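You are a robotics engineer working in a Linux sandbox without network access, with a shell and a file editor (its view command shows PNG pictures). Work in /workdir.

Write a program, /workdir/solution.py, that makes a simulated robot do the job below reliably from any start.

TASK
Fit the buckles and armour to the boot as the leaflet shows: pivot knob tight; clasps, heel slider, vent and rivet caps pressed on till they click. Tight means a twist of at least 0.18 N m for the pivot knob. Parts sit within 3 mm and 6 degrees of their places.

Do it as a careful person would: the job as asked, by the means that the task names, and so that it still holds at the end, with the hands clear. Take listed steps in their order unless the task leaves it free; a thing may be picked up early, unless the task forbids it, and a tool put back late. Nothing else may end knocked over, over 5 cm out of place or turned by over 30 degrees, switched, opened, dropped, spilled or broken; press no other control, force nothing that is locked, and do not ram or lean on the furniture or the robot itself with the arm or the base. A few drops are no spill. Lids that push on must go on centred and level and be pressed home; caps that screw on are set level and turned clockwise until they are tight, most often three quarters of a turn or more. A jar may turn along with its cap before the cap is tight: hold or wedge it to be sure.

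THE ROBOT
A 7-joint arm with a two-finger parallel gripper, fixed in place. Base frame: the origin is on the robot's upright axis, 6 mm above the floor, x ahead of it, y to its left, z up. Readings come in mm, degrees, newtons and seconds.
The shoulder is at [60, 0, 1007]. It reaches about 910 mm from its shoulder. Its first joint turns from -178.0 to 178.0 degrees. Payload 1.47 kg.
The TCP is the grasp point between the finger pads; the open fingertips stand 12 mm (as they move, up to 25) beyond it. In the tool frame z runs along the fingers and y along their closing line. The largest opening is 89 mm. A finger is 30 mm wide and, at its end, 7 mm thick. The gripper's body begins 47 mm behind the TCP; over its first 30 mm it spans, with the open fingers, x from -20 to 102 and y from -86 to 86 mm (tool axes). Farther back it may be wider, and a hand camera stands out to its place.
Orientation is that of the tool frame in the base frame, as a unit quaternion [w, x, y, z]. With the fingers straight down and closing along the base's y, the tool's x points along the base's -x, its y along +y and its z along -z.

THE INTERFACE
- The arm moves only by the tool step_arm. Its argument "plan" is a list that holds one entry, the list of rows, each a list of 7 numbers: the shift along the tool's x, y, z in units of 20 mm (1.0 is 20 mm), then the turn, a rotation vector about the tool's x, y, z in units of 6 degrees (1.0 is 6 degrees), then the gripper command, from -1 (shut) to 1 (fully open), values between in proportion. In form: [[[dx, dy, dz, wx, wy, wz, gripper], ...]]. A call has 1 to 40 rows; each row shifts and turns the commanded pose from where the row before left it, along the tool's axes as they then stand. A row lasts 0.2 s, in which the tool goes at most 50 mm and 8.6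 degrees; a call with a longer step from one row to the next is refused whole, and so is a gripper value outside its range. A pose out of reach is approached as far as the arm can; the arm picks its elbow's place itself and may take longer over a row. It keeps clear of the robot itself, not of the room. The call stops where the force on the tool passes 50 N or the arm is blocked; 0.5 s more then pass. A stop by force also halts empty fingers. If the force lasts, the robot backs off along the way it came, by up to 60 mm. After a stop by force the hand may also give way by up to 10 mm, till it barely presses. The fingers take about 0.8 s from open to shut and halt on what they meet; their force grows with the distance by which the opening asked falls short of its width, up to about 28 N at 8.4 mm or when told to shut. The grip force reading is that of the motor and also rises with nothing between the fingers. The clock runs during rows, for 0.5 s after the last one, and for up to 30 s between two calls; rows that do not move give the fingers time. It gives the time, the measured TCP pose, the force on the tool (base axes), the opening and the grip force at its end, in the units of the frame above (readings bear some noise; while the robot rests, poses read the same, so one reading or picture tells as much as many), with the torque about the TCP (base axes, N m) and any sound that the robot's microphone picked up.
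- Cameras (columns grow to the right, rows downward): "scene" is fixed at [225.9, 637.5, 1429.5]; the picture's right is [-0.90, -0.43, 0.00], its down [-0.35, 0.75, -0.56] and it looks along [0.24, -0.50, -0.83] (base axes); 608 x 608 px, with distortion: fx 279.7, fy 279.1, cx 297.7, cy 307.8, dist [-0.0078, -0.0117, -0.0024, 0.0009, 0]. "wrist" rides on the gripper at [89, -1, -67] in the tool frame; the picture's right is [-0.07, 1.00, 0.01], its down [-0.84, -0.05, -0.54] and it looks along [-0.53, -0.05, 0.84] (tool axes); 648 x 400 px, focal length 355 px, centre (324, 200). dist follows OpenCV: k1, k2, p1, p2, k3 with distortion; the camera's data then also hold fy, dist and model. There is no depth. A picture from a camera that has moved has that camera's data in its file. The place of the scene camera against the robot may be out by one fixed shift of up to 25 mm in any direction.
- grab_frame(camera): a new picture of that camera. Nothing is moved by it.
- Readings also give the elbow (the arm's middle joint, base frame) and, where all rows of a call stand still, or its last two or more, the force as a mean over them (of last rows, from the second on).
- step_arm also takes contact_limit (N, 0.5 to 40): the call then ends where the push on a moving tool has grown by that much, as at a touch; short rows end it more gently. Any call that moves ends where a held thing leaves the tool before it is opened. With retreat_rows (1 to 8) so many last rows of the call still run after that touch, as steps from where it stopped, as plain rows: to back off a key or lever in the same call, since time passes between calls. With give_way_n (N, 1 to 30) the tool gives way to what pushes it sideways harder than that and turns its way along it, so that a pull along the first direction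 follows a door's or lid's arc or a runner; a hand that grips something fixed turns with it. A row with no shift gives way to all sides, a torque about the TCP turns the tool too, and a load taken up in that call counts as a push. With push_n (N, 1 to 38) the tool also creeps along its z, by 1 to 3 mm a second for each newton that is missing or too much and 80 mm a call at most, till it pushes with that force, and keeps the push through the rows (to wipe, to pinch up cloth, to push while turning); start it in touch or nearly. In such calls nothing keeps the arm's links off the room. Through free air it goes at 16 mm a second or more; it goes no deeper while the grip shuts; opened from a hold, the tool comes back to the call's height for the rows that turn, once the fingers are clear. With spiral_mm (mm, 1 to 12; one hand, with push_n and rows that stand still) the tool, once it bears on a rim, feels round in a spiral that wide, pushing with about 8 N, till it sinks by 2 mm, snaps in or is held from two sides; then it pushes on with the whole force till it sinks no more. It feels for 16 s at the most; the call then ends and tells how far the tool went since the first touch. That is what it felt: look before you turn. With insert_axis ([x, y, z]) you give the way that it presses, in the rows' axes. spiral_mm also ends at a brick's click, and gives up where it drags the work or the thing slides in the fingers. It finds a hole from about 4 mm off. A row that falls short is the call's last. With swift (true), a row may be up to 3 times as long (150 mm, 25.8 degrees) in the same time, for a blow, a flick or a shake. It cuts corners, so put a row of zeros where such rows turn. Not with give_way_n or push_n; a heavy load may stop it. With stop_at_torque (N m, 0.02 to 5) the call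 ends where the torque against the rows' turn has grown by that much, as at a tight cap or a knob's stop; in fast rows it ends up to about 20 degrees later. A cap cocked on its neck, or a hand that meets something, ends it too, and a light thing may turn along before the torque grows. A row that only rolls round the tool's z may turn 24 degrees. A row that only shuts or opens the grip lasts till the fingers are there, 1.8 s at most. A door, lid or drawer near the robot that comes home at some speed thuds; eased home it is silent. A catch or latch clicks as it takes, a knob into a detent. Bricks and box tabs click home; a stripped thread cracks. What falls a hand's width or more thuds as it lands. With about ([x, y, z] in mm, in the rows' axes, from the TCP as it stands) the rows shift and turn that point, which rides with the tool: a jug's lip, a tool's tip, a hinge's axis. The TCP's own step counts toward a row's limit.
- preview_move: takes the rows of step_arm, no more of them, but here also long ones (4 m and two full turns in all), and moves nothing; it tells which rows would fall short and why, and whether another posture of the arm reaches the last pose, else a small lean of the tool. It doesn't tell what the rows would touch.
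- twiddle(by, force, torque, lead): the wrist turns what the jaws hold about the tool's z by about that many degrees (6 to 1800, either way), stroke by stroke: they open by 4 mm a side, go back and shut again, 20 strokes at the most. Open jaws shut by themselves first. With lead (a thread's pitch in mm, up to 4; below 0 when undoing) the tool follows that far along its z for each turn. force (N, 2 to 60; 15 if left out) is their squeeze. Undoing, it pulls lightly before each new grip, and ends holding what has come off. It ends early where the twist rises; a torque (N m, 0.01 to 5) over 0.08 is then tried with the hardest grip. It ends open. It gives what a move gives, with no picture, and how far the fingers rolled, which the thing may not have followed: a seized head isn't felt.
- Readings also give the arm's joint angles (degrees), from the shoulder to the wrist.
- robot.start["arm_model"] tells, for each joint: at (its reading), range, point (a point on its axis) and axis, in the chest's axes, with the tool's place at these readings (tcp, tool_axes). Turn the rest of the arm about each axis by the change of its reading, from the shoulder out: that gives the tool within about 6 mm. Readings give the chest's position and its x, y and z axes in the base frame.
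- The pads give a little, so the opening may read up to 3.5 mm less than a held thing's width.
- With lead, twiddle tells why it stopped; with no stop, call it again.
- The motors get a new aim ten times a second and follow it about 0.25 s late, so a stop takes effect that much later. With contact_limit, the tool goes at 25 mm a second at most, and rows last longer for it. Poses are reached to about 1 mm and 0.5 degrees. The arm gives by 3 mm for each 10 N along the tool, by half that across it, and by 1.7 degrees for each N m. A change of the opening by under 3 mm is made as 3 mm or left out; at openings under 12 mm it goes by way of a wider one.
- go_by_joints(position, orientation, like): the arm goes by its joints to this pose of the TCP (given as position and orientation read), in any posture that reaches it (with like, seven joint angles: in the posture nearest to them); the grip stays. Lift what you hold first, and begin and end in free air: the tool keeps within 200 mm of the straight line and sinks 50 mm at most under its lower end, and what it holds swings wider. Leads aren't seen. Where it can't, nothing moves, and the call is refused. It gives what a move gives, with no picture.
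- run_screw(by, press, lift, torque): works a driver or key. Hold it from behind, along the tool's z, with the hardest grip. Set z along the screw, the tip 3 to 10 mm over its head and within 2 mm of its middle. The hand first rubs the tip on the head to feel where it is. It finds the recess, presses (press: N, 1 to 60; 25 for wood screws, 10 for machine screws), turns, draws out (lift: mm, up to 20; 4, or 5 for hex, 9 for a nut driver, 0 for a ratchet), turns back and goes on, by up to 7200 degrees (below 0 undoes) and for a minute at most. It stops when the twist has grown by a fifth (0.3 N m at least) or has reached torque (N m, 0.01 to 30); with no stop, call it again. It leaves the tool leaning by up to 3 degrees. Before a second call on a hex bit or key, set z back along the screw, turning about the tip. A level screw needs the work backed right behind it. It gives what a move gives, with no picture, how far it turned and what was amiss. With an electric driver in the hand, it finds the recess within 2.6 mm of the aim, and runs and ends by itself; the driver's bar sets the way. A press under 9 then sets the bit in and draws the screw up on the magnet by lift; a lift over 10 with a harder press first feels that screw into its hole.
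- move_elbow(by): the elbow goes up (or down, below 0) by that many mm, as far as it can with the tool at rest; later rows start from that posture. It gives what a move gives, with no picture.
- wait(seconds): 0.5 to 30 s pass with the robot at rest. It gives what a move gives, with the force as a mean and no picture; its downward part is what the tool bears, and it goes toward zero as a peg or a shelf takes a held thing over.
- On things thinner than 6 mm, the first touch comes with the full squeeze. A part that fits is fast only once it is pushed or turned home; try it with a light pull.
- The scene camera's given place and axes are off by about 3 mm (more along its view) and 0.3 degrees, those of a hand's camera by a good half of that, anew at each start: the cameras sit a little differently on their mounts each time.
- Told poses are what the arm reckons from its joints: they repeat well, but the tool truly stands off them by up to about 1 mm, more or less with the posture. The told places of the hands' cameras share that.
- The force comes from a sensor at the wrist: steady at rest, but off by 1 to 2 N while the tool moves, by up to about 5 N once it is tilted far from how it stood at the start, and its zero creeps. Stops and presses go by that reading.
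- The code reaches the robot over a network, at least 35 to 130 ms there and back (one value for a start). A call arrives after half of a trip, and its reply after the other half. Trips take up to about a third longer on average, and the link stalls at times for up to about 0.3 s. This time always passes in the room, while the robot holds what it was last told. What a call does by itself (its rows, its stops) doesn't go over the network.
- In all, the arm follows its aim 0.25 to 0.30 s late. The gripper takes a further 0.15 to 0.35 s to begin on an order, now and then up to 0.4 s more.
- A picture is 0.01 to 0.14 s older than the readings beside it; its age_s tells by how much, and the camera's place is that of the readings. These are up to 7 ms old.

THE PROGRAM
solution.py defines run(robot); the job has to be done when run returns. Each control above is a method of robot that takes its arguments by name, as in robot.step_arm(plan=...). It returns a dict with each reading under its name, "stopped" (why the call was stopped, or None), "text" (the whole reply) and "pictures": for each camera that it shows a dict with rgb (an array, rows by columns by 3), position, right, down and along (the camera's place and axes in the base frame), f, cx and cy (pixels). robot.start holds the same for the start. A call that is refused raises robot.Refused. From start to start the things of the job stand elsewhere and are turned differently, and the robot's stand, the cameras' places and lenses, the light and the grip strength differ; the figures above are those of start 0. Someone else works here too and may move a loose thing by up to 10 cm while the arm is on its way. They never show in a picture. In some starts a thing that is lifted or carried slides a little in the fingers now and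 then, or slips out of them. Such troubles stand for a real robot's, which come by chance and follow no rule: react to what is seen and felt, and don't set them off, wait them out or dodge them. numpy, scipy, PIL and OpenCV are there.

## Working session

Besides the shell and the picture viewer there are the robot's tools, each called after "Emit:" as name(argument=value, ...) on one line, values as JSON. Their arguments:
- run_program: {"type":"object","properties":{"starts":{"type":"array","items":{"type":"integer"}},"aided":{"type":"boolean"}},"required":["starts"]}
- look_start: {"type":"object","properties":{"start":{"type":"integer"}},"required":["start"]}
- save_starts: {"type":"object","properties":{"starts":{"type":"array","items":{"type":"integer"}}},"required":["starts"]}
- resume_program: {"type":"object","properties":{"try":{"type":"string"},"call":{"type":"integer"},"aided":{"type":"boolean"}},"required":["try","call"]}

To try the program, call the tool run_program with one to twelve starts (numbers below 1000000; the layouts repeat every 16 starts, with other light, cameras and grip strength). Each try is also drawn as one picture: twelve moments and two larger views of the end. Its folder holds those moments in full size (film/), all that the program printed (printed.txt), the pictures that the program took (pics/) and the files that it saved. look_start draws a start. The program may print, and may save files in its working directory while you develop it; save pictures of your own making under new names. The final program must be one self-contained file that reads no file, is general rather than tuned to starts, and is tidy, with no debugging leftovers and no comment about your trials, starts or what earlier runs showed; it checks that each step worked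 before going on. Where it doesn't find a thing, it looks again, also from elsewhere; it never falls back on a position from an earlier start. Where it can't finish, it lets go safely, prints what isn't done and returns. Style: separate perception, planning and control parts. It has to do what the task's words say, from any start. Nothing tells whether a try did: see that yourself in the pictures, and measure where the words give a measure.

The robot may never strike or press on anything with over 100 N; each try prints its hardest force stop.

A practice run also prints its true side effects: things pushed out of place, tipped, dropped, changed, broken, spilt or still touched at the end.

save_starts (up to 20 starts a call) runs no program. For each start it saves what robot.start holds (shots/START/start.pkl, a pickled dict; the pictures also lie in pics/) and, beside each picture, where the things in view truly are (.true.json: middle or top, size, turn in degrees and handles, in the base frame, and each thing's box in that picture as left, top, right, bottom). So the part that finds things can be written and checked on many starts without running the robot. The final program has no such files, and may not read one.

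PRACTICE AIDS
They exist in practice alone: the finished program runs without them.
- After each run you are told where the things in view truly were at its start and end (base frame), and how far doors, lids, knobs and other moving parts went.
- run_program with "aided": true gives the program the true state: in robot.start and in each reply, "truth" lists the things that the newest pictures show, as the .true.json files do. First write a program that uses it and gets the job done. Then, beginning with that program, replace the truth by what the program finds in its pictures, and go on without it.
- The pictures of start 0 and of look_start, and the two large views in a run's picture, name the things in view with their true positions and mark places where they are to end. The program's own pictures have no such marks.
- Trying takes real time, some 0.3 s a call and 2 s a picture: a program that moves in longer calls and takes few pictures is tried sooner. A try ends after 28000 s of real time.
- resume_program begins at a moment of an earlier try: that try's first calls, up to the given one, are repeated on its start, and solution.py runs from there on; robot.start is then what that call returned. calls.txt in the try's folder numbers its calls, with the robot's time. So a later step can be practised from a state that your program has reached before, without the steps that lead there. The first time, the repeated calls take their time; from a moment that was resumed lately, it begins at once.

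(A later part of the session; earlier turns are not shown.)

```bash
cd /workdir && cat src/c3_parts.py
```

```text
# ======================================================================================
# Perception: the loose parts
# ======================================================================================


def visible_edges(shape, scale, pose, view):
    """The edge points that the view can show, in the part's frame, with directions and flags."""
    points, directions, face_a, face_b, sharp, mark = shape.edges
    points = points * scale
    to_eye = unit(pose.inverse()(view.camera.p) - points)
    a, b = (face_a * to_eye).sum(1), (face_b * to_eye).sum(1)
    keep = ((a > 0) != (b > 0)) | ((a > 0) & sharp)
    flank = np.maximum(a, b) * shape.size[2] / view.pixel_size(pose.p)
    keep &= (points[:, 2] > 0.01) | (flank > 3.0)
    keep &= view.sees(pose(points))
    return points[keep], directions[keep], mark[keep]


def edge_normals(view, pose, points, directions):
    pixels = view.project(pose(points))
    along = unit(view.project(pose(points + 0.1 * directions)) - pixels)
    return pixels, np.column_stack([-along[:, 1], along[:, 0]])


def edge_strength(view, pixels, normals, mark, sigma):
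    """The contrast across edges; a mark's brightness counts only where it is the darker side."""
    gx, gy = view.gradient(sigma)
    slope = sample(gx, pixels) * normals[..., :1] + sample(gy, pixels) * normals[..., 1:]
    grey = slope.mean(-1)
    colour = 1.4 * norm(slope - grey[..., None])
    return np.hypot(np.where(mark, np.maximum(grey, 0), grey), colour)


def search_pose(view, shape, scale, pose, shifts, spins):
    """The best of all given shifts and turns of a part, both in its own frame."""
    points, directions, mark = (a[::2] for a in visible_edges(shape, scale, pose, view))
    best, best_score = pose, 0.0
    for spin in spins if len(points) else []:
        tried = pose @ Pose(R=turn(*spin))
        normals = edge_normals(view, tried, points, directions)[1]
        moves = shifts @ pose.R.T
        strength = edge_strength(view, view.project(tried(points) + moves[:, None]), normals, mark, 1.3)
        score = (strength / (strength + 0.06)).mean(1)
        if score.max() > best_score:
            best, best_score = tried.shifted(moves[score.argmax()]), score.max()
    return best


def match_edges(view, shape, scale, pose, reach):
    """For each visible edge point: the picture's edge next to it, its normal and a weight."""
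    points, directions, mark = visible_edges(shape, scale, pose, view)
    pixels, normals = edge_normals(view, pose, points, directions)
    steps = span(reach, 0.25)
    profile = edge_strength(view, pixels + steps[:, None, None] * normals, normals, mark, 0.8)
    profile = np.pad(profile, ((0, 0), (0, 1)))
    profile = cv2.GaussianBlur(profile, (1, 13), 0, sigmaY=2.0)[:, :-1]
    best = (profile * np.exp(-(steps[:, None] / reach) ** 2)).argmax(0)
    column = np.arange(len(points))
    for _ in range(4):
        best = np.clip(best, 1, len(steps) - 2)
        best += np.argmax([profile[best + k, column] for k in (-1, 0, 1)], axis=0) - 1
    inside = (best > 0) & (best < len(steps) - 1)
    before, top, after = (profile[np.clip(best, 1, len(steps) - 2) + k, column] for k in (-1, 0, 1))
    between = np.clip((after - before) / np.maximum(4 * top - 2 * (before + after), 1e-9), -1, 1)
    found = pixels + (steps[best] + 0.25 * between)[:, None] * normals
    return points, found, normals, inside * top ** 2 / (top ** 2 + 0.035 ** 2), mark


def fit_pose(views, shape, scale, pose, free, reaches=(3.0, 2.0, 1.5)):
    """Refines the listed freedoms of a pose; gives it with the share of edges that agree."""
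    def misses(x):
        move = np.zeros(6)
        move[free] = x
        moved = pose @ small_move(move)
        return moved, np.concatenate([((view.project(moved(points)) - found) * normals).sum(1)
                                      for view, (points, found, normals, _, _) in zip(views, matches)])

    for reach in reaches:
        matches = [match_edges(view, shape, scale, pose, reach) for view in views]
        weight = np.concatenate([match[3] for match in matches])
        if len(weight) < 8:
            return pose, 0.0
        x = np.zeros(len(free))
        miss = misses(x)[1]
        jacobian = np.column_stack([(misses(0.1 * e)[1] - miss) / 0.1 for e in np.eye(len(free))])
        for soft in (reach, reach / 2, reach / 4, reach / 4):
            trust = weight / (1 + ((miss + jacobian @ x) / soft) ** 2)
            normal = jacobian.T @ (jacobian * trust[:, None]) + 0.01 * np.eye(len(free))
            x = -np.linalg.solve(normal, jacobian.T @ (trust * miss))
        pose, miss = misses(x)
    agreement = weight * np.exp(-(miss / 1.2) ** 2)
    mark = np.concatenate([match[4] for match in matches])
    shares = [agreement[group].mean() for group in (mark, ~mark) if group.sum() > 3]
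    return pose, float(np.prod(shares) ** (1 / len(shares)))


@dataclass(eq=False)
class Part:
    """A part where it was last seen."""

    kind: Kind
    pose: Pose
    scale: float
    score: float = 1.0

    @property
    def centre(self):
        return self.pose(self.kind.shape.centre * self.scale)

    @property
    def corners(self):
        return self.pose(self.kind.shape.corners * self.scale)

    @property
    def points(self):
        return self.pose(self.kind.shape.edges[0] * self.scale)

    def covers(self, point):
        shape = self.kind.shape
        offset = self.pose.inverse()(point) / self.scale - shape.centre
        return bool((abs(offset) < shape.size / 2 + 2)[:2].all())

    def overlaps(self, other):
        return self.covers(other.centre) or other.covers(self.centre)


def has_colour(colour, tone, ground):
    """Whether tones are of a named colour, given the brightness of what lies around."""
    red, yellow = tone[..., 0] - tone[..., 1], tone[..., 1] - tone[..., 2]
    light = tone.mean(-1) - ground
    plain = (abs(red) < 0.22) & (abs(yellow) < 0.28)
    return {"red": red > 0.4,
            "yellow": (red < 0.45) & (yellow > 0.45),
            "black": plain & (light < -0.33),
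            "grey": plain & (light > -0.55),
            "white": plain & (light > -0.2)}[colour]


def looks_right(view, part):
    """Whether the part has its colour and, if that is a strong one, it ends at the outline."""
    ring = part.kind.shape.rings[1] * part.scale
    outward = ring - ring.mean(0)
    body = np.vstack([ring - share * outward for share in (0.15, 0.25, 0.4)])
    tone = np.median(sample(view.tone, view.project(part.pose(body))), axis=0)
    around = sample(view.tone, view.project(part.pose(ring + 12 * unit(outward)))).mean(-1)
    colour, ground = part.kind.colour, np.percentile(around, 65)
    if not has_colour(colour, tone, ground):
        return False
    if colour in ("grey", "white"):
        return True
    outside = np.ones(view.clear.shape, np.uint8)
    cv2.fillConvexPoly(outside, cv2.convexHull(np.round(view.project(part.corners)).astype(np.int32)), 0)
    margin = 1.5 + 1.5 / view.pixel_size(part.centre)
    rim = (abs(cv2.distanceTransform(outside, cv2.DIST_L2, 3) - margin) < 0.7) & (view.clear > 0)
    if colour == "black":
        ground = tone.mean() + 0.55
    return bool(rim.any() and has_colour(colour, view.tone[rim], ground).mean() < 0.12)


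def refit(view, part, reach=3.0, spin=6.0):
    """The part as the view shows it on the same level, close to where it is thought to be."""
    shape = part.kind.shape
    step = float(np.clip(1.5 * view.pixel_size(part.centre), 0.7, 1.5))
    shifts = grid(span(reach, step), span(reach, step), [0])
    spins = grid([0], [0], span(spin, 2) if shape.period else [0])
    pose = search_pose(view, shape, part.scale, part.pose, shifts, spins)
    pose, score = fit_pose([view], shape, part.scale, pose, [0, 1, 5] if shape.period else [0, 1])
    return replace(part, pose=pose, score=score)


def outline_scores(directions, shape, scale, step):
    """How well a shape's top fits at each cell of a plan, and at which turn it fits best."""
    points, along, face_a, face_b, _, mark = shape.edges
    outline = (points[:, 2] > 0.01) & (np.minimum(face_a[:, 2], face_b[:, 2]) < 0.1) & (abs(along[:, 2]) < 0.1)
    points, along = (a[outline | mark, :2] @ [1, 1j] for a in (points * scale / step, along))
    half = int(abs(points).max()) + 1
    yaws = np.arange(0, shape.period or 1, min(15.0, 180.0 / half))
    scores = []
    for spin in np.exp(1j * np.radians(yaws)):
        kernel = np.zeros((2 * half + 1,) * 2, complex)
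        cells = np.round(points * spin) + half * (1 + 1j)
        np.add.at(kernel, (cells.imag.astype(int), cells.real.astype(int)), -(along * spin) ** 2)
        scores.append(sum(cv2.filter2D(image, -1, weights.astype(np.float32) / len(points))
                          for image, weights in zip(directions, (kernel.real, kernel.imag))))
    return np.max(scores, axis=0), yaws[np.argmax(scores, axis=0)]


def edge_directions(tone, valid):
    """Two images that give the direction of each edge, whichever side is the brighter."""
    gx, gy = slopes(blur(tone, 0.6))
    doubled = ((gx + 1j * gy) ** 2).mean(-1)
    doubled *= cv2.erode(valid.astype(np.uint8), np.ones((5, 5), np.uint8)) / (abs(doubled) + 0.04 ** 2)
    return [blur(image.astype(np.float32), 0.6) for image in (doubled.real, doubled.imag)]


def find_parts(view, kinds, table, scale, centre=None, reach=300.0, step=1.5):
    """All parts of the given kinds that the view shows lying on the table."""
    places, tone, valid = view.plan(table + 12 * scale, centre, reach, step)
    if not valid.any():
        return []
    directions = edge_directions(tone, valid)
    ground = cv2.medianBlur((tone.mean(-1) * 40).astype(np.uint8), 2 * int(30 / step) + 1) / 40.0
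    found = []
    for kind in kinds:
        shape = kind.shape
        tinted = (has_colour(kind.colour, tone, ground) & valid).astype(np.float32)
        tinted = blur(tinted, 0.3 * shape.size[1] / step) > 0.25
        if not tinted.any():
            continue
        score, yaw = outline_scores(directions, shape, scale, step)
        for cell in zip(*peaks(score * tinted, int(4 / step), 0.25, 14)):
            for flip in (0, 180) if shape.period == 360 else (0,):
                pose = level(at_height(places[cell], table + kind.rest_z * scale), yaw[cell] + flip)
                part = refit(view, Part(kind, pose, scale), reach=4.5)
                if part.score > 0.35 and view.sees(part.corners).mean() > 0.8 and looks_right(view, part):
                    found.append(part)
    return best_apart(found)


def best_apart(parts):
    """Of parts that claim the same place, the one that explains the most."""
    kept = []
    for part in sorted(parts, key=lambda p: -p.score * p.kind.shape.size[0] ** 0.2):
        if not any(part.overlaps(other) for other in kept):
            kept.append(part)
    return kept


def stereo_points(views):
    """Points in the room, from features that two of the views share."""
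    sift, matcher = cv2.SIFT_create(contrastThreshold=0.02), cv2.BFMatcher()
    features = [(view, *sift.detectAndCompute(view.rgb.mean(-1).astype(np.uint8), view.clear.astype(np.uint8)))
                for view in views]
    points = [np.zeros((0, 3))]
    for (a, keys_a, looks_a), (b, keys_b, looks_b) in combinations(features, 2):
        base = b.camera.p - a.camera.p
        if min(len(keys_a), len(keys_b)) < 10 or norm(base) < 60:
            continue
        pairs = [m for m, n in matcher.knnMatch(looks_a, looks_b, k=2) if m.distance < 0.8 * n.distance]
        if not pairs:
            continue
        ray_a = unit(a.rays(np.array([keys_a[m.queryIdx].pt for m in pairs])))
        ray_b = unit(b.rays(np.array([keys_b[m.trainIdx].pt for m in pairs])))
        across = np.cross(ray_a, ray_b)
        depth = (np.cross(base, ray_b) * across).sum(1) / np.maximum(norm(across) ** 2, 1e-9)
        meet = (abs(unit(across) @ base) < 2.5) & (depth > 80)
        points.append((a.camera.p + depth[:, None] * ray_a)[meet])
    return np.vstack(points)


def find_leaflet(views, boot):
    """Points that cover the leaflet's leaning face, or None if the views don't show it."""
    points = stereo_points(views)
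    local = boot.local(points)
    off_boot = np.array([cv2.pointPolygonTest(np.float32(BOOT_OUTLINE), (x, y), True) < -15
                         for x, y, _ in local], bool)
    points = points[off_boot & (local[:, 2] > 20) & (local[:, 2] < 300) & (norm(local) < 750)]
    if len(points) < 40:
        return None
    trios = points[np.random.default_rng(0).integers(len(points), size=(3, 600))]
    normals = unit(np.cross(trios[1] - trios[0], trios[2] - trios[0]))
    near = abs(points @ normals.T - (trios[0] * normals).sum(1)) < 3.0
    near &= (abs(normals[:, 2]) < 0.8) & (norm(normals) > 0.5)
    points = points[near[:, near.sum(0).argmax()]]
    if len(points) < 40:
        return None
    middle = points.mean(0)
    normal = np.linalg.svd(points - middle, full_matrices=False)[2][2]
    across = unit(np.cross(normal, UP))
    rise = np.cross(across, normal)
    side = (points - middle) @ across
    heights = np.arange(0, 275 * boot.scale, 7) + boot.table - middle[2]
    return middle + grid(np.arange(side.min() - 40, side.max() + 40, 8), heights) @ [across, rise / rise[2]]
```

```bash
cd /workdir && cat src/d_plan.py
```

```text
# ======================================================================================
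# Planning
# ======================================================================================

GRASP_TILTS = (0, -12, 12, -22, 22, -30, 30, 38, 45, 52, 58)
ENOUGH_ROOM = 14.0


def azimuth(point):
    return bearing(point - SHOULDER)


def radius(point):
    return float(norm((point - SHOULDER) * FLAT))


def wrist_ring_distance(local):
    """From points in the tool frame to the ring on which the middle of the wrist lies."""
    return np.hypot(norm(local[..., :2]) - WRIST_ASIDE, local[..., 2] + WRIST_BEHIND)


def stretch(pose):
    return float(wrist_ring_distance(pose.inverse()(SHOULDER)))


def reachable(pose):
    return WRIST_REACH[0] < stretch(pose) < WRIST_REACH[1]


def within_reach(pose):
    """The pose, swung outward and at last drawn in by as much as the arm needs."""
    outward = heading(azimuth(pose.p))
    for _ in range(200):
        if stretch(pose) < WRIST_REACH[1]:
            break
        if pose.R[:, 2] @ outward < 0.85:
            pose = Pose(pose.p, turn(*np.cross(outward, UP)) @ pose.R)
        else:
            pose = pose.shifted(-3.0 * outward)
    return pose


def wrist_setting(pose):
    """The hand's swing from the vertical and its roll, both against the arm's own plane."""
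    R = turn(z=-azimuth(pose.p)) @ pose.R
    axis = np.cross(-UP, R[:, 2])
    swing = unit(axis) * np.degrees(np.arctan2(norm(axis), -R[2, 2]))
    return swing, bearing(R[:, 0] @ turn(*swing))


def strain(pose):
    """How awkward a pose is for the arm: a far roll, or a swing that straightens the wrist."""
    swing, roll = wrist_setting(pose)
    straight = np.clip((radius(pose.p) - 250) / 12, 0, 60)
    return 0.01 * abs(roll) + 0.08 * max(0.0, abs(roll) - 140) + 0.1 * max(0.0, -swing[1] - straight)


def way_through(start, last_joint, goals, step):
    """Poses along straight lines, rolling the way that keeps the last joint off its stops."""
    way = []
    swing0, roll0 = wrist_setting(start)
    roll0 = wrap(roll0 + last_joint) - last_joint
    for end in goals:
        swing1, roll1 = wrist_setting(end)
        nearest = roll0 + wrap(roll1 - roll0)
        if abs(nearest) < 190 or abs(nearest - roll0) < 20:
            roll1 = nearest
        angle = norm(swing1 - swing0) + abs(roll1 - roll0 + wrap(azimuth(end.p) - azimuth(start.p)))
        count = int(max(norm(end.p - start.p) / step, angle / 7.5)) + 1
        for t in np.arange(1, count + 1) / count:
            p = start.p + t * (end.p - start.p)
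            swing, roll = swing0 + t * (swing1 - swing0), roll0 + t * (roll1 - roll0)
            way.append(Pose(p, turn(z=azimuth(p)) @ turn(*swing) @ hand_axes(roll)))
        start, swing0, roll0 = end, swing1, roll1
    return way


def looking_at(point, axes, distance, mount):
    """The hand's pose that has the point in the middle of the wrist camera's picture."""
    return Pose(point - axes @ mount([0.0, 0.0, distance]), axes)


def solid_points(outline, bottom, top):
    """Points on the top and the walls of an upright block."""
    outline = np.float32(outline)
    rim = np.vstack([np.linspace(a, b, int(norm(b - a) / 5) + 1, endpoint=False)
                     for a, b in zip(outline, np.roll(outline, -1, axis=0))])
    cells = grid(*(np.arange(low, high, 8.0) for low, high in zip(outline.min(0), outline.max(0))))
    lid = [cell for cell in cells if cv2.pointPolygonTest(outline, tuple(cell), False) > 0]
    return np.vstack([at_height(lid, top)] + [at_height(rim, z) for z in np.arange(top, bottom, -10.0)])


def clearance(pose, opening, points):
    """The distance from the hand and the wrist to the nearest of the points, up to 30 mm."""
    local = pose.inverse()(points)
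    wrist = np.min(wrist_ring_distance(local) - WRIST_RADIUS, initial=30.0)
    local = local[(abs(local - [24, 0, -110]) < [120, 116, 170]).all(1)]
    boxes = hand_boxes(opening)
    outside = abs(local[:, None] - boxes.mean(1)) - abs(boxes[:, 1] - boxes[:, 0]) / 2
    return float(np.min(norm(np.maximum(outside, 0)) + np.minimum(outside.max(-1), 0), initial=wrist))


class Bench:
    """What is known of the table: the boot, the leaflet, the strap rest and the parts."""

    def __init__(self, boot):
        self.boot = boot
        self.fixture = boot.place(np.vstack([PINS] + [solid_points(*block) for block in FIXTURE]))
        self.leaflet = np.zeros((0, 3))
        self.rest = np.zeros((0, 3))
        self.loose = []
        self.fitted = []
        self.travel_height = boot.table + 152.0 * boot.scale + 50.0

    def obstacles(self, without=None):
        parts = [part for part in self.loose if part.score > 0.55 or part in self.known(part.kind)]
        parts = [part.points for part in parts + self.fitted if not (without and part.overlaps(without))]
        rest = [] if without and without.kind is STRAP else [self.rest]
        return np.vstack([self.fixture, self.leaflet, *rest, *parts])

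    def hides(self, eye, point):
        """Whether the boot, its holder or the leaflet stands between the eye and a point."""
        ray = (eye - point) / (eye - point)[2]
        for outline, _, top in FIXTURE:
            rise = self.boot.table + (top - 12) * self.boot.scale - point[2]
            x, y, _ = self.boot.local(point + rise * ray)
            if rise > 0 and cv2.pointPolygonTest(np.float32(outline), (x, y), True) > 3:
                return True
        crossing = point + (self.leaflet[:, 2:] - point[2]) * ray
        return bool((norm(crossing - self.leaflet) < 10).any())

    def on_table(self, point):
        x, y, _ = self.boot.pose.inverse()(point)
        return -700 < x < 560 and -300 < y < 330

    def note(self, view, parts):
        """Takes newly seen parts into the list and gives those that can be real."""
        parts = [p for p in parts if self.on_table(p.centre) and not self.hides(view.camera.p, p.centre)]
        self.loose = best_apart(self.loose + parts)
        return parts

    def note_rest(self):
        """The strap rest lies under the straps, across them."""
        cells = grid(span(38, 7.5), span(30, 7.5), [0]) * self.boot.scale
        self.rest = np.vstack([self.rest] + [strap.pose(cells) for strap in self.known(STRAP)])

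    def forget(self, part):
        self.loose = [other for other in self.loose if not other.overlaps(part)]

    def update(self, part):
        self.forget(part)
        self.loose.append(part)

    def wanted(self, kind):
        return sum(k is kind for k, _ in STEPS) - sum(part.kind is kind for part in self.fitted)

    def known(self, kind):
        """The likeliest loose parts of a kind, as many as are still to be fitted."""
        parts = sorted((part for part in self.loose if part.kind is kind), key=lambda part: -part.score)
        return parts[:self.wanted(kind)]

    def missing(self, kinds):
        return [kind for kind in kinds if sum(p.score > 0.45 for p in self.known(kind)) < self.wanted(kind)]

    def seat(self, place):
        return self.boot.pose @ Pose(place.p * self.boot.scale, place.R)

    def way_up(self, pose):
        """Poses from the given one back along the fingers, then up to the travel height."""
        if pose.p[2] > self.travel_height - 10.0:
            return [pose]
        way = [pose @ Pose([0.0, 0.0, -back]) for back in (20.0, 45.0)]
        heights = np.arange(self.travel_height, way[-1].p[2], -30.0)[::-1]
        return [within_reach(p) for p in way + [way[-1].at_height(z) for z in heights]]


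def viewpoint(bench, points, height, mount):
    """An easy pose at the given height that shows the points as nearly from above as can be."""
    middle = points.mean(0)
    options = []
    for yaw, tilt, aside in product(span(150, 50), range(0, 70, 8), span(0.3, 0.3)):
        axes = hand_axes(azimuth(middle) + yaw, tilt)
        ray, eye = unit(axes @ mount.R @ [aside, -0.18, 1.0]), axes @ mount.p
        pose = Pose(middle - eye - ray * (middle[2] - eye[2] - height) / ray[2], axes)
        if reachable(pose):
            slant = np.degrees(np.arccos(-ray[2]))
            options.append((0.004 * slant ** 2 + 2 * strain(pose) + abs(aside), pose))
    best, least = None, np.inf
    for cost, pose in sorted(options, key=lambda option: option[0]):
        if cost < least and clearance(pose, FULL_OPENING, bench.leaflet) > 25:
            cost += 30 * np.mean([bench.hides(pose(mount.p), point) for point in points])
            if cost < least:
                best, least = pose, cost
    return best


@dataclass(frozen=True)
class Grasp:
    """A way to take a part: the hand's turn against it, its tilt and its sideways lean."""

    yaw: float
    along: float
    width: float
    spare: float
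    tilt: float = 0.0
    lean: float = 0.0
    doubt: float = 0.0

    @property
    def opening(self):
        return min(self.width + self.spare, FULL_OPENING)

    def pose(self, part, tips):
        """The hand's pose with the fingers' lowest corner that far over the part's underside."""
        yaw = part.pose.yaw + self.yaw
        axes = turn(*(self.lean * heading(yaw))) @ hand_axes(yaw, self.tilt)
        corner = -np.sign(self.tilt) * FINGER_HALF_WIDTH
        back = corner * max(0.0, 1 - abs(self.tilt) / 45) ** 2 * heading(yaw)
        dip = (self.opening / 2 + FINGER_THICKNESS) * abs(np.sin(np.radians(self.lean)))
        spot = part.pose([self.along, 0.0, 0.0]) + back + (tips + dip) * UP
        return Pose(spot - axes @ [corner, 0.0, fingertip(self.width)], axes)


def fitting_grasps(part):
    """Upright grasps in which a part can go straight to its seat."""
    shape = part.kind.shape
    yaws = (0, 180) if shape.period else range(0, 360, 15)
    return [Grasp(yaw, part.kind.grip_x * part.scale, shape.size[1] * part.scale, spare)
            for yaw, spare in product(yaws, (18.0, 9.0))]


def moving_grasps(part):
    """Any grasp that will do to move a part to a better place."""
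    shape = part.kind.shape
    (length, width, height), middle = shape.size * part.scale, shape.centre[0] * part.scale
    if shape.period:
        ends = (0.0,) if part.kind is GUARD else (0.0, 0.3 * length, -0.3 * length)
        holds = [(yaw + skew, along, (width + 20 * abs(heading(skew)[1])) / heading(skew)[0], abs(skew))
                 for yaw, skew, along in product((0, 180), span(30, 15), ends)]
        holds += [(yaw + skew, middle, abs(heading(skew)[:2]) @ [length, width], 5 + abs(skew))
                  for yaw, skew in product((90, 270), span(15, 15))]
    else:
        holds = [(yaw, 0.0, width, 0) for yaw in range(0, 360, 15)]
    grasps = []
    for (yaw, along, across, skew), tilt, spare in product(holds, GRASP_TILTS, (16.0, 8.0)):
        lean = np.degrees(np.arcsin(max(0.8 * height - 4.5, 0) / (across + spare / 2 + FINGER_THICKNESS)))
        doubt = 0.2 * skew + 0.1 * abs(tilt) + 0.1 * abs(along - middle)
        if across < FULL_OPENING - 8:
            grasps += [Grasp(yaw, along, across, spare, tilt, side * lean, doubt + 5 * abs(side))
                       for side in ((-1, 0, 1) if lean > 3 else (0,))]
    return grasps


def best_grasp(bench, part, grasps, least):
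    """The grasp that keeps best clear of everything, or None if none keeps the least distance."""
    points = bench.obstacles(without=part)
    points = points[norm((points - part.centre) * FLAT) < 400]
    best, best_merit = None, -np.inf
    for grasp in sorted(grasps, key=lambda g: g.doubt):
        pose = grasp.pose(part, 1.0)
        ease = 0.25 * grasp.spare - grasp.doubt - strain(pose)
        if ease + ENOUGH_ROOM < best_merit or not reachable(pose):
            continue
        room = min(clearance(pose, grasp.opening, points), ENOUGH_ROOM)
        if room >= least and ease + room > best_merit and all(
                clearance(above, grasp.opening, points) >= least for above in bench.way_up(pose)):
            best, best_merit = grasp, ease + room
    return best


def free_spot(bench, part, hold, opening):
    """The hand's pose that lays a held part where it can be taken upright with room to spare."""
    points = bench.obstacles(without=part)
    spots = bench.boot.pose(grid(np.arange(-500, 360, 15), np.arange(-190, 150, 15), [0]))
    room = cKDTree(points[:, :2]).query(spots[:, :2])[0] - part.kind.shape.size[0] / 2
    tall = cKDTree(points[points[:, 2] > bench.boot.table + 40, :2]).query(spots[:, :2])[0]
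    reach = norm((spots - SHOULDER) * FLAT)
    merit = (np.minimum(room, 35) + np.minimum(tall, 105) - 0.05 * norm(spots - part.centre)
             - 0.5 * np.maximum(0, abs(reach - 530) - 140))
    for spot in spots[np.argsort(-merit)[:120]]:
        for spin in (0, 30, -30, 60, -60, 90, -90):
            yaw = part.pose.yaw + wrap(azimuth(spot) - azimuth(part.centre)) + spin
            pose = level(spot, yaw) @ Pose(-part.kind.shape.centre * FLAT) @ hold.inverse()
            if reachable(pose) and all(clearance(p, opening, points) > 8 for p in [pose] + bench.way_up(pose)):
                return pose
    return None


def turned_seat(bench, kind, seat, hold, opening):
    """Of the turns in which a held part fits its seat, the one that suits the hand best."""
    period = kind.shape.period or 15
    points = bench.obstacles()
    points = points[(points[:, 2] > seat.p[2] + 2) & (norm((points - seat.p) * FLAT) > 5)]

    def merit(option):
        hand = option @ hold.inverse()
        return min(clearance(hand, opening, points), ENOUGH_ROOM) - 3 * strain(hand)

    return max((seat @ level([0, 0, 0], yaw) for yaw in np.arange(0, 360, period)), key=merit)
```

```bash
cd /workdir && cat src/e1_arm.py src/e2_look.py src/e3_job.py x_log.py x3.py tr.sh vw.py dv.py ed.py
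```

```text
# ======================================================================================
# Control: the arm
# ======================================================================================


class Trouble(Exception):
    """Something that spoils the present attempt."""


class Arm:
    """Moves the hand to poses in the base frame and keeps the latest readings."""

    def __init__(self, robot):
        self.robot = robot
        self.grip = 1.0
        self.correction = Pose()
        self.clicks = 0
        self.read(robot.start)
        self.told_mount = self.pose.inverse() @ self.look().told

    @property
    def mount(self):
        return self.told_mount @ self.correction

    def read(self, reply, aim=None):
        """Takes in the readings, and keeps track of the commanded pose round which they scatter."""
        w, x, y, z = reply["orientation"]
        self.pose = Pose(reply["position"], Rotation.from_quat([x, y, z, w]).as_matrix())
        self.opening = float(reply["gripper_width"])
        self.force = np.array(reply["force"], float)
        self.joints = np.array(reply["joint angles"], float)
        self.clicks += "click" in reply["text"]
        there = aim and not reply["stopped"] and self.is_at(aim, 1.5)
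        self.aim = aim.towards(self.pose, 0.25) if there else self.pose
        return reply

    def is_at(self, pose, within):
        return norm(pose.p - self.pose.p) < within and pose.angle_to(self.pose) < within

    def look(self):
        picture = self.robot.grab_frame(camera="wrist")["pictures"]["wrist"]
        return View(picture, self.pose, self.opening, self.correction)

    def steps(self, way):
        """Rows for step_arm, each with the pose at which it ends."""
        here = self.aim
        for goal in way:
            start = here
            count = int(max(norm(goal.p - here.p) / 48.0, here.angle_to(goal) / 8.3)) + 1
            for k in range(count):
                there = start.towards(goal, (k + 1) / count)
                move, here = here.inverse() @ there, there
                yield [*(move.p / 20.0).tolist(), *(turn_vector(move.R) / 6.0).tolist(), self.grip], there

    def follow(self, way, **options):
        """Goes through the poses; tells why it stopped early, or None."""
        rows, aims = zip(*self.steps(way))
        for first in range(0, len(rows), 40):
            reply = self.robot.step_arm(plan=[list(rows[first:first + 40])], **options)
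            aim = aims[:first + 40][-1]
            self.read(reply, aim)
            if reply["stopped"] or not self.is_at(aim, 15.0):
                return reply["stopped"] or "the arm fell short"
        return None

    def go(self, *goals, step=40.0, **options):
        """A move through free air."""
        stop = self.follow(way_through(self.aim, self.joints[6], goals, step), **options)
        if stop:
            raise Trouble(stop)

    def feel(self, goal, force, step=1.0):
        """Creeps to the goal; tells whether it touched something on the way."""
        count = int(norm(goal.p - self.aim.p) / step) + 1
        way = [self.aim.towards(goal, (k + 1) / count) for k in range(count)]
        return self.follow(way, contact_limit=force) is not None

    def set_opening(self, opening):
        self.grip = float(np.clip(2 * opening / FULL_OPENING - 1, -1, 1))
        self.follow([self.aim])

    def rest(self):
        """The force on the hand at rest."""
        self.read(self.robot.wait(seconds=0.5), self.aim)
        return self.force

    def push(self, force, rows, **options):
        self.read(self.robot.step_arm(plan=[[[0.0] * 6 + [self.grip]] * rows], push_n=force, **options))

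    def go_elbow_up(self, goal):
        """Goes by the joints into the posture that has the elbow over the arm's line."""
        x, y, z, w = Rotation.from_matrix(goal.R).as_quat().tolist()
        like = [azimuth(goal.p), 0.0, 0.0, 110.0, 0.0, 60.0, -wrist_setting(goal)[1]]
        self.read(self.robot.go_by_joints(position=goal.p.tolist(), orientation=[w, x, y, z], like=like), goal)

    def travel(self, goal):
        """A move high over the table, which ends with the elbow up."""
        self.go(goal)
        if abs(self.joints[2]) > 12:
            self.go_elbow_up(goal)


# ======================================================================================
# Control: looking around
# ======================================================================================

# Places in the boot's frame, with the hand's turn and tilt, from which the pins are measured.
PIN_VIEWS = (((-165, 20), 0, 26), ((-165, 20), 0, 0), ((-130, 20), -80, 0), ((10, 0), -80, 0),
             ((60, -110), -80, 0), ((50, -120), 0, 0), ((30, -30), 0, 26), ((20, 0), 0, 0),
             ((20, -20), 80, 0), ((-130, 20), 80, 0))
# Places round the boot that are looked at in search of parts.
SEARCH_PLACES = ((-430, 20), (-430, -150), (-170, -130), (220, -160), (230, 0), (210, 130))
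NOOKS = ((125, -30), (125, -150), (380, -100), (380, 100), (125, 70), (10, -110), (-90, -60),
         (-220, -65), (-100, -220), (-300, -60), (-560, -130), (-560, 50), (-320, 70), (0, 110), (-160, 100))


def ready_pose(direction):
    return Pose(SHOULDER + 420 * heading(direction) + 30 * UP, hand_axes(direction, 10))


def sight_boot(arm, place):
    """Looks for the boot at a place and makes sure of it from a second point of view."""
    z = SHOULDER[2] - 130.0
    direction = azimuth(place)
    spot = at_height(place, z) - 30 * heading(direction)
    arm.travel(within_reach(looking_at(spot, hand_axes(direction, 30), 320, arm.mount)))
    first = arm.look()
    pins = match_pins(first, z)
    if not pins:
        return None
    boot = rough_boot(first, pins, z)
    spot = boot.place([-40, -50, SEAT])
    arm.travel(within_reach(looking_at(spot, hand_axes(azimuth(spot), 10), 300, arm.mount)))
    second = arm.look()
    again = match_pins(second, z)
    if len(pins) + len(again) < 16:
        return None
    boot, _, error = adjust_boot(boot, [(first, pins), (second, again)])
    return boot if error < 1.5 and 0.8 < boot.scale < 1.2 else None


def find_boot(arm):
    """Tries what the fixed camera suggests, then every direction."""
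    ahead = azimuth(arm.pose.p)
    arm.go_elbow_up(ready_pose(ahead))
    scene = View(arm.robot.grab_frame(camera="scene")["pictures"]["scene"])
    likely = [place for place in dark_places(scene) if abs(wrap(azimuth(place) - ahead)) < 80]
    sweep = [SHOULDER + 570 * heading(ahead + side) for side in sorted(span(100, 20), key=abs)]
    for place in likely + sweep:
        boot = abs(azimuth(place)) < 165 and sight_boot(arm, place)
        if boot:
            return boot
    raise Trouble("the boot was not found")


def measure_boot(arm, boot):
    """Measures the boot from close by, and with it the wrist camera's mounting."""
    sightings = []
    for spot, yaw, tilt in PIN_VIEWS:
        axes = hand_axes(boot.pose.yaw + 90 + yaw, tilt)
        arm.go(within_reach(looking_at(boot.place([*spot, SEAT + 11]), axes, 190, arm.mount)))
        view = arm.look()
        sightings.append((view, boot.measure(view, reach=4.0)))
        if len(sightings) > 1:
            boot, arm.correction, error = adjust_boot(boot, sightings)
    if error > 1.0 or sum(len(pins) for _, pins in sightings) < 25:
        raise Trouble("the boot could not be measured")
    return boot


class Lookout:
    """Keeps the bench up to date by looking at it."""

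    def __init__(self, arm, bench):
        self.arm, self.bench = arm, bench

    def measure_leaflet(self):
        """Takes overlapping pictures along the far side of the boot."""
        boot, views = self.bench.boot, []
        for x in (-170, -250, -330, -410, -90, -10, 70, 150):
            spot = boot.place([x, -20, 0])
            axes = hand_axes(azimuth(spot), 40)
            self.arm.travel(within_reach(Pose(at_height(spot, self.bench.travel_height + 90), axes)))
            views.append(self.arm.look())
            leaflet = find_leaflet(views, boot) if len(views) > 2 else None
            if leaflet is not None:
                self.bench.leaflet = leaflet
                return

    def look_at(self, points, rise=0.0):
        pose = viewpoint(self.bench, points, self.bench.travel_height + rise, self.arm.mount)
        if pose is None:
            raise Trouble("there is no way to look at it")
        self.arm.travel(pose)
        return self.arm.look()

    def scan(self, view, centre, reach):
        bench = self.bench
        kinds = [kind for kind in KINDS if bench.wanted(kind)]
        return bench.note(view, find_parts(view, kinds, bench.boot.table, bench.boot.scale, centre, reach))

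    def search(self, places, kinds, rise=70.0):
        """Looks at place after place till no part of these kinds is missing."""
        for place in places:
            if not self.bench.missing(kinds):
                return
            spot = self.bench.boot.place([*place, 5])
            self.scan(self.look_at(spot[None], rise), spot, 120 + 2 * rise)

    def survey(self):
        self.measure_leaflet()
        self.search(SEARCH_PLACES, KINDS)
        self.search(NOOKS, KINDS, rise=15.0)
        self.bench.note_rest()

    def confirm(self, part):
        """Looks at a part and its neighbours again; gives it as it lies now, or None."""
        bench = self.bench
        view = self.look_at(part.corners[::len(part.corners) // 8])
        for other in list(bench.loose):
            if other is part or (norm(other.centre - part.centre) < 70 and view.sees(other.corners).all()
                                 and not bench.hides(view.camera.p, other.centre)):
                bench.forget(other)
        found = [p for p in self.scan(view, part.centre, 150) if p.kind is part.kind]
        found = [p for p in found if norm(p.centre - part.centre) < 25]
        return max(found, key=lambda p: p.score, default=None)


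# ======================================================================================
# Control: the job
# ======================================================================================


class Fitter:
    """Fetches the parts one by one and fits them to the boot."""

    def __init__(self, arm, bench):
        self.arm, self.bench = arm, bench
        self.lookout = Lookout(arm, bench)

    def rise(self):
        self.arm.go(*self.bench.way_up(self.arm.aim))

    def locate(self, kind):
        """A loose part of this kind, just seen."""
        for _ in range(6):
            if not self.bench.known(kind):
                self.lookout.search(SEARCH_PLACES + NOOKS, [kind])
            known = self.bench.known(kind)
            if not known:
                break
            part = self.lookout.confirm(known[0])
            if part:
                return part
        raise Trouble("it was not found")

    def take(self, part, grasp):
        """Grips a part; gives its pose in the hand."""
        arm, kind = self.arm, part.kind
        tips = kind.grip_z * part.scale
        way = self.bench.way_up(grasp.pose(part, tips))
        arm.set_opening(grasp.opening)
        arm.travel(way[-1])
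        arm.go(*way[:0:-1])
        part = refit(arm.look(), part)
        trace('near', part.score, part.pose.p, part.pose.yaw)
        arm.go(grasp.pose(part, tips) @ Pose([0, 0, -22]))
        arm.go(grasp.pose(part, tips + 2), step=4.0, contact_limit=4.0)
        touched = arm.feel(arm.aim.lifted(part.pose.p[2] - 4 - lowest_tip(arm.aim, arm.opening)), 2.5)
        trace('touch', touched, lowest_tip(arm.pose, arm.opening) - part.pose.p[2])
        if touched:
            part = replace(part, pose=part.pose.at_height(lowest_tip(arm.pose, arm.opening)))
        arm.go(grasp.pose(part, tips))
        arm.set_opening(0)
        view = arm.look()
        part = refit(view, part, reach=1.5, spin=2)
        hold = arm.pose.inverse() @ part.pose
        trace('held', part.score, hold.p, turn_vector(hold.R @ turn(x=180)), arm.opening - grasp.width)
        self.bench.forget(part)
        self.rise()
        return hold

    def fit(self, kind, place):
        arm, bench = self.arm, self.bench
        part = self.locate(kind)
        grasp = best_grasp(bench, part, fitting_grasps(part), 4.0)
        if not grasp:
            grasp = best_grasp(bench, part, moving_grasps(part), 2.0)
            trace('move', grasp)
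            hold = self.take(part, grasp)
            spot = free_spot(bench, part, hold, grasp.opening)
            arm.go(*bench.way_up(spot)[::-1], spot.lifted(5))
            arm.feel(spot.lifted(-2), 3.0)
            bench.update(replace(part, pose=spot @ hold))
            arm.set_opening(grasp.opening)
            self.rise()
            part = self.lookout.confirm(bench.loose[-1])
            grasp = best_grasp(bench, part, fitting_grasps(part), 4.0)
        hold = self.take(part, grasp)
        seat = turned_seat(bench, kind, bench.seat(place), hold, grasp.width + 8)
        goal = seat @ hold.inverse()
        arm.travel(goal.at_height(bench.travel_height))
        arm.go(goal.lifted(32))
        view = arm.look()
        pins = bench.boot.measure(view, 2.5)
        offs = np.array([view.on_plane(p, bench.boot.pins[n, 2]) - bench.boot.pins[n] for n, p in pins.items()])
        if len(offs):
            trace('pins', list(pins), (offs @ goal.R)[:, :2].round(2).tolist())
            goal = goal.shifted(np.median(offs, axis=0))
        arm.go(goal.lifted(28))
        arm.feel(goal.lifted(-5), 8.0)
        trace('seat', goal.inverse()(arm.pose.p), arm.rest())
        if kind.fastening == "pressed" or (kind.fastening == "laid" and arm.pose.p[2] - goal.p[2] > 3):
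            arm.push(36 if kind.fastening == "pressed" else 10, 3, spiral_mm=3)
            trace('press', goal.inverse()(arm.pose.p), arm.rest())
        if kind.fastening == "screwed":
            arm.read(arm.robot.twiddle(by=1800, force=20, torque=0.26, lead=1.0))
            trace('screw', goal.inverse()(arm.pose.p), arm.rest())
        arm.look()
        arm.set_opening(grasp.width + 8)
        arm.go(arm.aim.lifted(45))
        arm.look()
        for t in TRUTH['now']:
            if t['name'] == kind.name and norm(t['centre'] - seat.p) < 25:
                trace('truth', seat.inverse()(t['centre']) - kind.shape.centre * part.scale, t['yaw'] - seat.yaw)
        self.rise()
        bench.fitted.append(Part(kind, seat, part.scale))


def run(robot):
    arm = Arm(robot)
    bench = Bench(measure_boot(arm, find_boot(arm)))
    fitter = Fitter(arm, bench)
    fitter.lookout.survey()
    for kind, place in STEPS:
        trace('=====', kind.name)
        for _ in range(2):
            try:
                fitter.fit(kind, place)
                break
            except (Trouble, AttributeError) as why:
                trace('TROUBLE', why)
                arm.set_opening(60)
                fitter.rise()
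import pickle, sys, time
LOG=[]; TRUTH={}; G={}
np.set_printoptions(precision=2,suppress=True,linewidth=170)
_f=open('trace.txt','w')
def trace(*a): print(*a,file=_f,flush=True)
def _l(self):
    y=self.robot.grab_frame(camera="wrist")
    tag='/'.join(sys._getframe(k).f_code.co_name for k in (2,1))
    LOG.append(dict(tag=tag,call=G.get('n'),pic=y['pictures']['wrist'],truth=y.get('truth'),corr=(self.correction.p,self.correction.R),read={k:v for k,v in self.reply.items() if k not in('pictures','truth','text')}))
    TRUTH['now']=y.get('truth') or []
    return View(y['pictures']['wrist'], self.pose, self.opening, self.correction)
Arm.look=_l
_r=Arm.read
def _rd(self,reply,aim=None):
    self.reply=reply; return _r(self,reply,aim)
Arm.read=_rd
_mb=measure_boot
def measure_boot(arm,boot):
    b=_mb(arm,boot); LOG[0]['boot']=(b.pose.p,b.pose.yaw,b.scale); trace('boot',b.pose.p,round(b.pose.yaw,2),round(b.scale,4),arm.correction.p,turn_vector(arm.correction.R)); return b
class Spy:
    STD=('clock','position','orientation','force:','ft_torque','gripper_width','finger_force','joint angles','elbow','joints allow','chest','truth','mean force')
    def __init__(s,r): s.r=r; s.start=r.start; s.Refused=r.Refused; G['n']=0
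    def __getattr__(s,name):
        def f(**k):
            G['n']+=1; y=getattr(s.r,name)(**k)
            st=[sys._getframe(i).f_code.co_name for i in (3,2,1)]
            if name=='grab_frame': trace('#%d pic %d'%(G['n'],len(LOG))); return y
            o={a:b for a,b in k.items() if a not in('plan','position','orientation','like')}
            ex=' | '.join(l for l in y['text'].split('\n') if not l.startswith(s.STD))
            ex=ex.replace('the force on the tool changed by as much as was asked','touch').split('; the commanded')[0]+(' | '+ex.split('| ')[-1] if '; the commanded' in ex and '; the commanded' not in ex.split('| ')[-1] else '')
            trace('#%d'%G['n'],'/'.join(st[:2]),len(k.get('plan',[[]])[0]),o or '',y.get('position'),'F',y.get('force'),'w',y.get('gripper_width'),y.get('finger_force'),np.round(y.get('joint angles',[0])).astype(int).tolist(),ex)
            return y
        return f
def logged(run):
    def f(robot):
        try: run(Spy(robot))
        finally: pickle.dump(LOG,open('log.pkl','wb'))
    return f
run=logged(run)
#!/bin/bash
# tr.sh run_start [regex]
sed -n '/=====/,$p' /workdir/runs/${1/_/_start}/trace.txt | grep -E "${2:-^[^#]|spiral|lead|heard}" | sed -E 's/([0-9]\.[0-9]{2})[0-9]+/\1/g; s/np.float64//g; s/ +/ /g' | cut -c1-${3:-300}
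import sys
from dv import *
L=pickle.load(open(glob.glob(f'runs/{sys.argv[1]}*/log.pkl')[0] if '_' not in sys.argv[1] else f'runs/{sys.argv[1].replace("_","_start")}/log.pkl','rb'))
ims=[]
for a in sys.argv[2:]:
    im=L[int(a)]['pic']['rgb'].astype('u1').copy(); cv2.putText(im,a,(4,16),0,.6,(0,255,0)); ims.append(im)
save('a',tile(ims,2 if len(ims)<5 else 3))
import numpy as np, cv2, pickle
from scipy.spatial.transform import Rotation as Rot
np.set_printoptions(precision=2,suppress=True,linewidth=170)
def proj(c,P):
    P=np.asarray(P,float)-c['position']; z=P@c['along']
    return np.stack([c['cx']+c['f']*(P@c['right'])/z,c['cy']+c['f']*(P@c['down'])/z],-1)
def ray(c,u,v): return c['along']+c['right']*(u-c['cx'])/c['f']+c['down']*(v-c['cy'])/c['f']
def onz(c,u,v,z):
    d=ray(c,u,v); return c['position']+d*(z-c['position'][2])/d[2]
def tool(r):
    q=r['orientation']; return np.array(r['position']),Rot.from_quat([*q[1:],q[0]]).as_matrix()
def tile(ims,n):
    h=max(i.shape[0] for i in ims);w=max(i.shape[1] for i in ims)
    ims=[np.pad(i,((0,h-i.shape[0]),(0,w-i.shape[1]),(0,0))) for i in ims]; ims+=[ims[0]*0]*(-len(ims)%n)
    return np.vstack([np.hstack(ims[i:i+n]) for i in range(0,len(ims),n)])
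def save(n,im): cv2.imwrite(f'/workdir/v/{n}.png',np.ascontiguousarray(im[:,:,::-1]))
import glob,json
DATA={int(p.split('start')[1].split('/')[0]):p for p in sorted(glob.glob('/workdir/runs/00[567]_start*/log.pkl'))}
def load(path):
    import sol
    L=pickle.load(open(DATA.get(path,path),'rb')); c=sol.Pose(*L[-1]['corr']); V=[]; T={}
    for l in L:
        v=sol.View(l['pic'],sol.Pose(*tool(l['read'])),l['read']['gripper_width'],c); v.tag=l['tag']; v.log=l; V.append(v)
        for t in l['truth'] or []: T[(t['name'],tuple(t['centre']))]=t
    p,y,s=L[0]['boot']
    return sol.Boot(sol.level(p,y),s),V,list(T.values())
def truth_pose(t,b):
    import sol
    k={k.name:k for k in sol.KINDS}.get(t['name'])
    if not k: return None,None
    return k,sol.level([*t['centre'][:2],b.table+k.rest_z*b.scale],t['yaw']+(0 if k is sol.GUARD else 90))@sol.Pose(-k.shape.centre*sol.FLAT*b.scale)
def sub(f,a,b):
    f='/workdir/src/'+f+'.py'; s=open(f).read(); assert s.count(a)==1,(f,a,s.count(a)); open(f,'w').write(s.replace(a,b))
```

```bash
cd /workdir && ls runs/013_start16 && ./tr.sh 013_16 '.' 230 | sed -n '/pivot knob/,/air vent/p' | head -60
```

```text
calls.txt
film
film.png
log.pkl
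pics
printed.txt
solution.py
trace.txt
===== pivot knob
#416 travel/go 10 [549.4, -61.3, 932.2] F [-0.2, -0.5, -0.5] w 57.6 0.1 [7, -3, -14, 132, -2, 35, 3] 
#417 look_at/travel 0 [549.2, -61.0, 931.5] F [-0.4, -0.3, -0.4] w 57.6 0.1 [7, -3, -14, 132, -2, 35, 3] 
#418 pic 109
#419 take/set_opening 1 [549.3, -61.0, 931.5] F [-0.4, -0.2, -0.5] w 43.6 0.0 [7, -3, -14, 132, -2, 35, 3] 
#420 travel/go 3 [590.5, -80.2, 931.7] F [-0.3, -0.2, -0.4] w 43.6 0.1 [5, 15, -15, 105, 4, 61, 4] 
#421 take/travel 0 [591.0, -80.5, 931.5] F [-0.3, -0.1, -0.5] w 43.6 0.0 [-8, 14, -1, 105, 0, 61, 6] 
#422 take/go 6 [590.9, -80.3, 806.8] F [0.2, -0.1, -0.2] w 43.6 0.0 [-8, 25, -1, 112, 1, 43, 6] 
#423 pic 110
near 0.70 [590.55 -80.59 733.67] 0.0
#424 take/go 1 [590.8, -80.3, 784.7] F [-0.2, -0.3, -0.4] w 43.6 0.0 [-8, 27, -1, 113, 1, 40, 6] 
#425 take/go 6 {'contact_limit': 4.0} [590.6, -80.2, 763.8] F [-0.2, -0.1, -0.3] w 43.6 0.1 [-8, 30, -1, 113, 1, 37, 6] 
#426 take/feel 11 {'contact_limit': 2.5} [590.3, -80.4, 758.3] F [0.1, -0.3, 0.0] w 43.6 0.0 [-8, 30, -1, 113, 1, 37, 6] stopped in row 7: touch
touch True 1.10
#427 take/go 1 [590.7, -80.5, 763.5] F [-0.1, -0.3, -0.4] w 43.6 0.0 [-8, 30, -1, 113, 1, 37, 6] 
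#428 take/set_opening 1 [590.5, -80.5, 763.2] F [-0.1, -0.2, -0.5] w 25.9 27.6 [-8, 30, -1, 113, 1, 37, 6] 
#429 pic 111
held 0.52 [ 1.12 -0.05 28.42] [ -0. 0.11 -15.17] -0.31
#430 rise/go 7 [590.8, -80.5, 930.9] F [-0.1, -0.2, -0.6] w 25.9 28.0 [-7, 15, -2, 105, 0, 61, 6] 
#431 travel/go 10 [535.6, 304.1, 931.2] F [-0.2, -0.2, -1.0] w 25.9 27.8 [18, 21, 17, 97, -7, 64, 8] 
#432 fit/travel 0 [535.8, 304.5, 931.4] F [0.0, -0.3, -0.7] w 25.9 28.3 [33, 20, 0, 97, 0, 63, 4] 
#433 fit/go 1 [536.1, 304.5, 928.3] F [-0.2, -0.3, -0.5] w 25.9 27.5 [32, 20, 0, 97, 0, 63, 4] 
#434 pic 112
pins [3, 7, 8, 9, 10, 11, 12, 13] [[2.23, 1.17], [2.7, -0.99], [-0.18, 0.04], [0.0, 0.05], [-0.16, 0.1], [-0.01, -0.13], [-1.24, 0.32], [0.0, 0.08]]
#435 fit/go 1 [536.1, 304.1, 924.0] F [-0.1, -0.3, -0.7] w 25.9 28.0 [32, 20, 0, 98, 0, 62, 4] 
#436 fit/feel 33 {'contact_limit': 8.0} [536.3, 304.3, 904.9] F [0.1, -0.2, 0.1] w 25.9 27.9 [32, 21, 0, 99, 0, 59, 4] stopped in row 26: touch
#437 run/fit 0 {'seconds': 0.5} [536.3, 304.3, 904.9] F [0.0, -0.3, -0.3] w 25.9 27.7 [32, 21, 0, 99, 0, 59, 4] 
seat [ 0.53 0.15 -8.82] [ 0. -0.3 -0.3]
#438 f/run 0 {'by': 1800, 'force': 20, 'torque': 0.26, 'lead': 1.0} [537.2, 304.7, 901.6] F [0.0, -0.4, -0.6] w 38.9 0.1 [43, 22, -12, 100, 6, 59, 161] fingers rolled: 1060.0 | strokes: 7
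#439 run/fit 0 {'seconds': 0.5} [537.2, 304.7, 901.6] F [-0.1, -0.3, -0.6] w 38.9 0.1 [43, 22, -12, 100, 6, 59, 161] 
screw [ 1.52 0.22 -5.52] [-0.1 -0.3 -0.6]
#440 pic 113
#441 fit/set_opening 1 [537.2, 304.7, 901.6] F [0.0, -0.3, -0.6] w 34.0 0.1 [43, 22, -12, 100, 6, 59, 161] 
#442 fit/go 2 [537.0, 305.4, 946.7] F [0.0, -0.1, -0.9] w 34.0 0.0 [43, 20, -12, 96, 5, 65, 161] 
#443 pic 114
truth [-0.33 0.65 5.55] -40.61
#444 rise/go 1 [537.0, 305.5, 946.4] F [0.0, -0.2, -0.9] w 34.0 0.0 [43, 20, -12, 96, 5, 65, 161] 
===== air vent
```

View /workdir/start0/pics/000_scene.png

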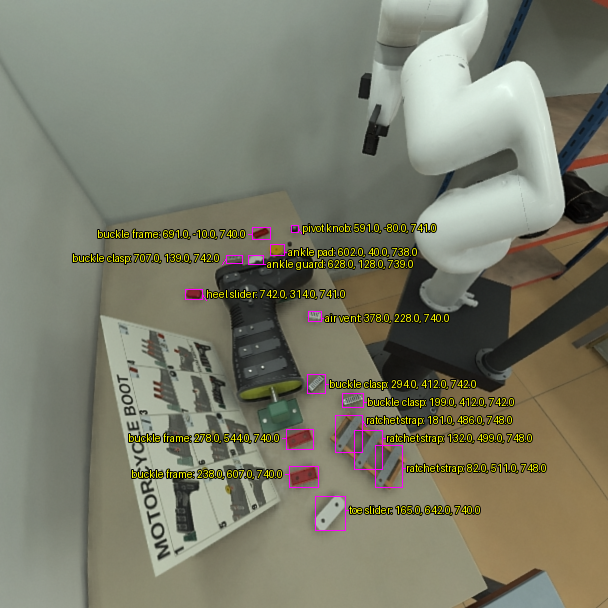

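```bash
cd /workdir && sed -n 430,442p runs/013_start16/calls.txt; cat runs/013_start16/printed.txt | tail -30 | cut -c1-300
cat > xk.py <<'E'
import numpy as np
def show(robot,r,tag):
    print(tag,' | '.join(l for l in r['text'].split('\n') if not l.startswith(('chest','truth','elbow','joints allow','orientation'))))
    y=robot.grab_frame(camera='wrist')
    for t in y.get('truth') or []:
        if t['name'] in('pivot knob','ankle guard','ankle pad'): print('   ',{k:v for k,v in t.items() if k!='box'})
def run(robot):
    show(robot,robot.start,'start')
    for i in range(6):
        show(robot,robot.twiddle(by=300,force=20,torque=0.26,lead=1.5),'tw%d'%i)
E
cp xk.py solution.py
```

```text
430 679.8 s step_arm
431 682.4 s step_arm
432 683.5 s go_by_joints
433 684.4 s step_arm
434 684.4 s grab_frame
435 685.3 s step_arm
436 691.1 s step_arm
437 692.1 s wait
438 756.1 s twiddle
439 757.2 s wait
440 757.2 s grab_frame
441 758.4 s step_arm
442 759.5 s step_arm
```

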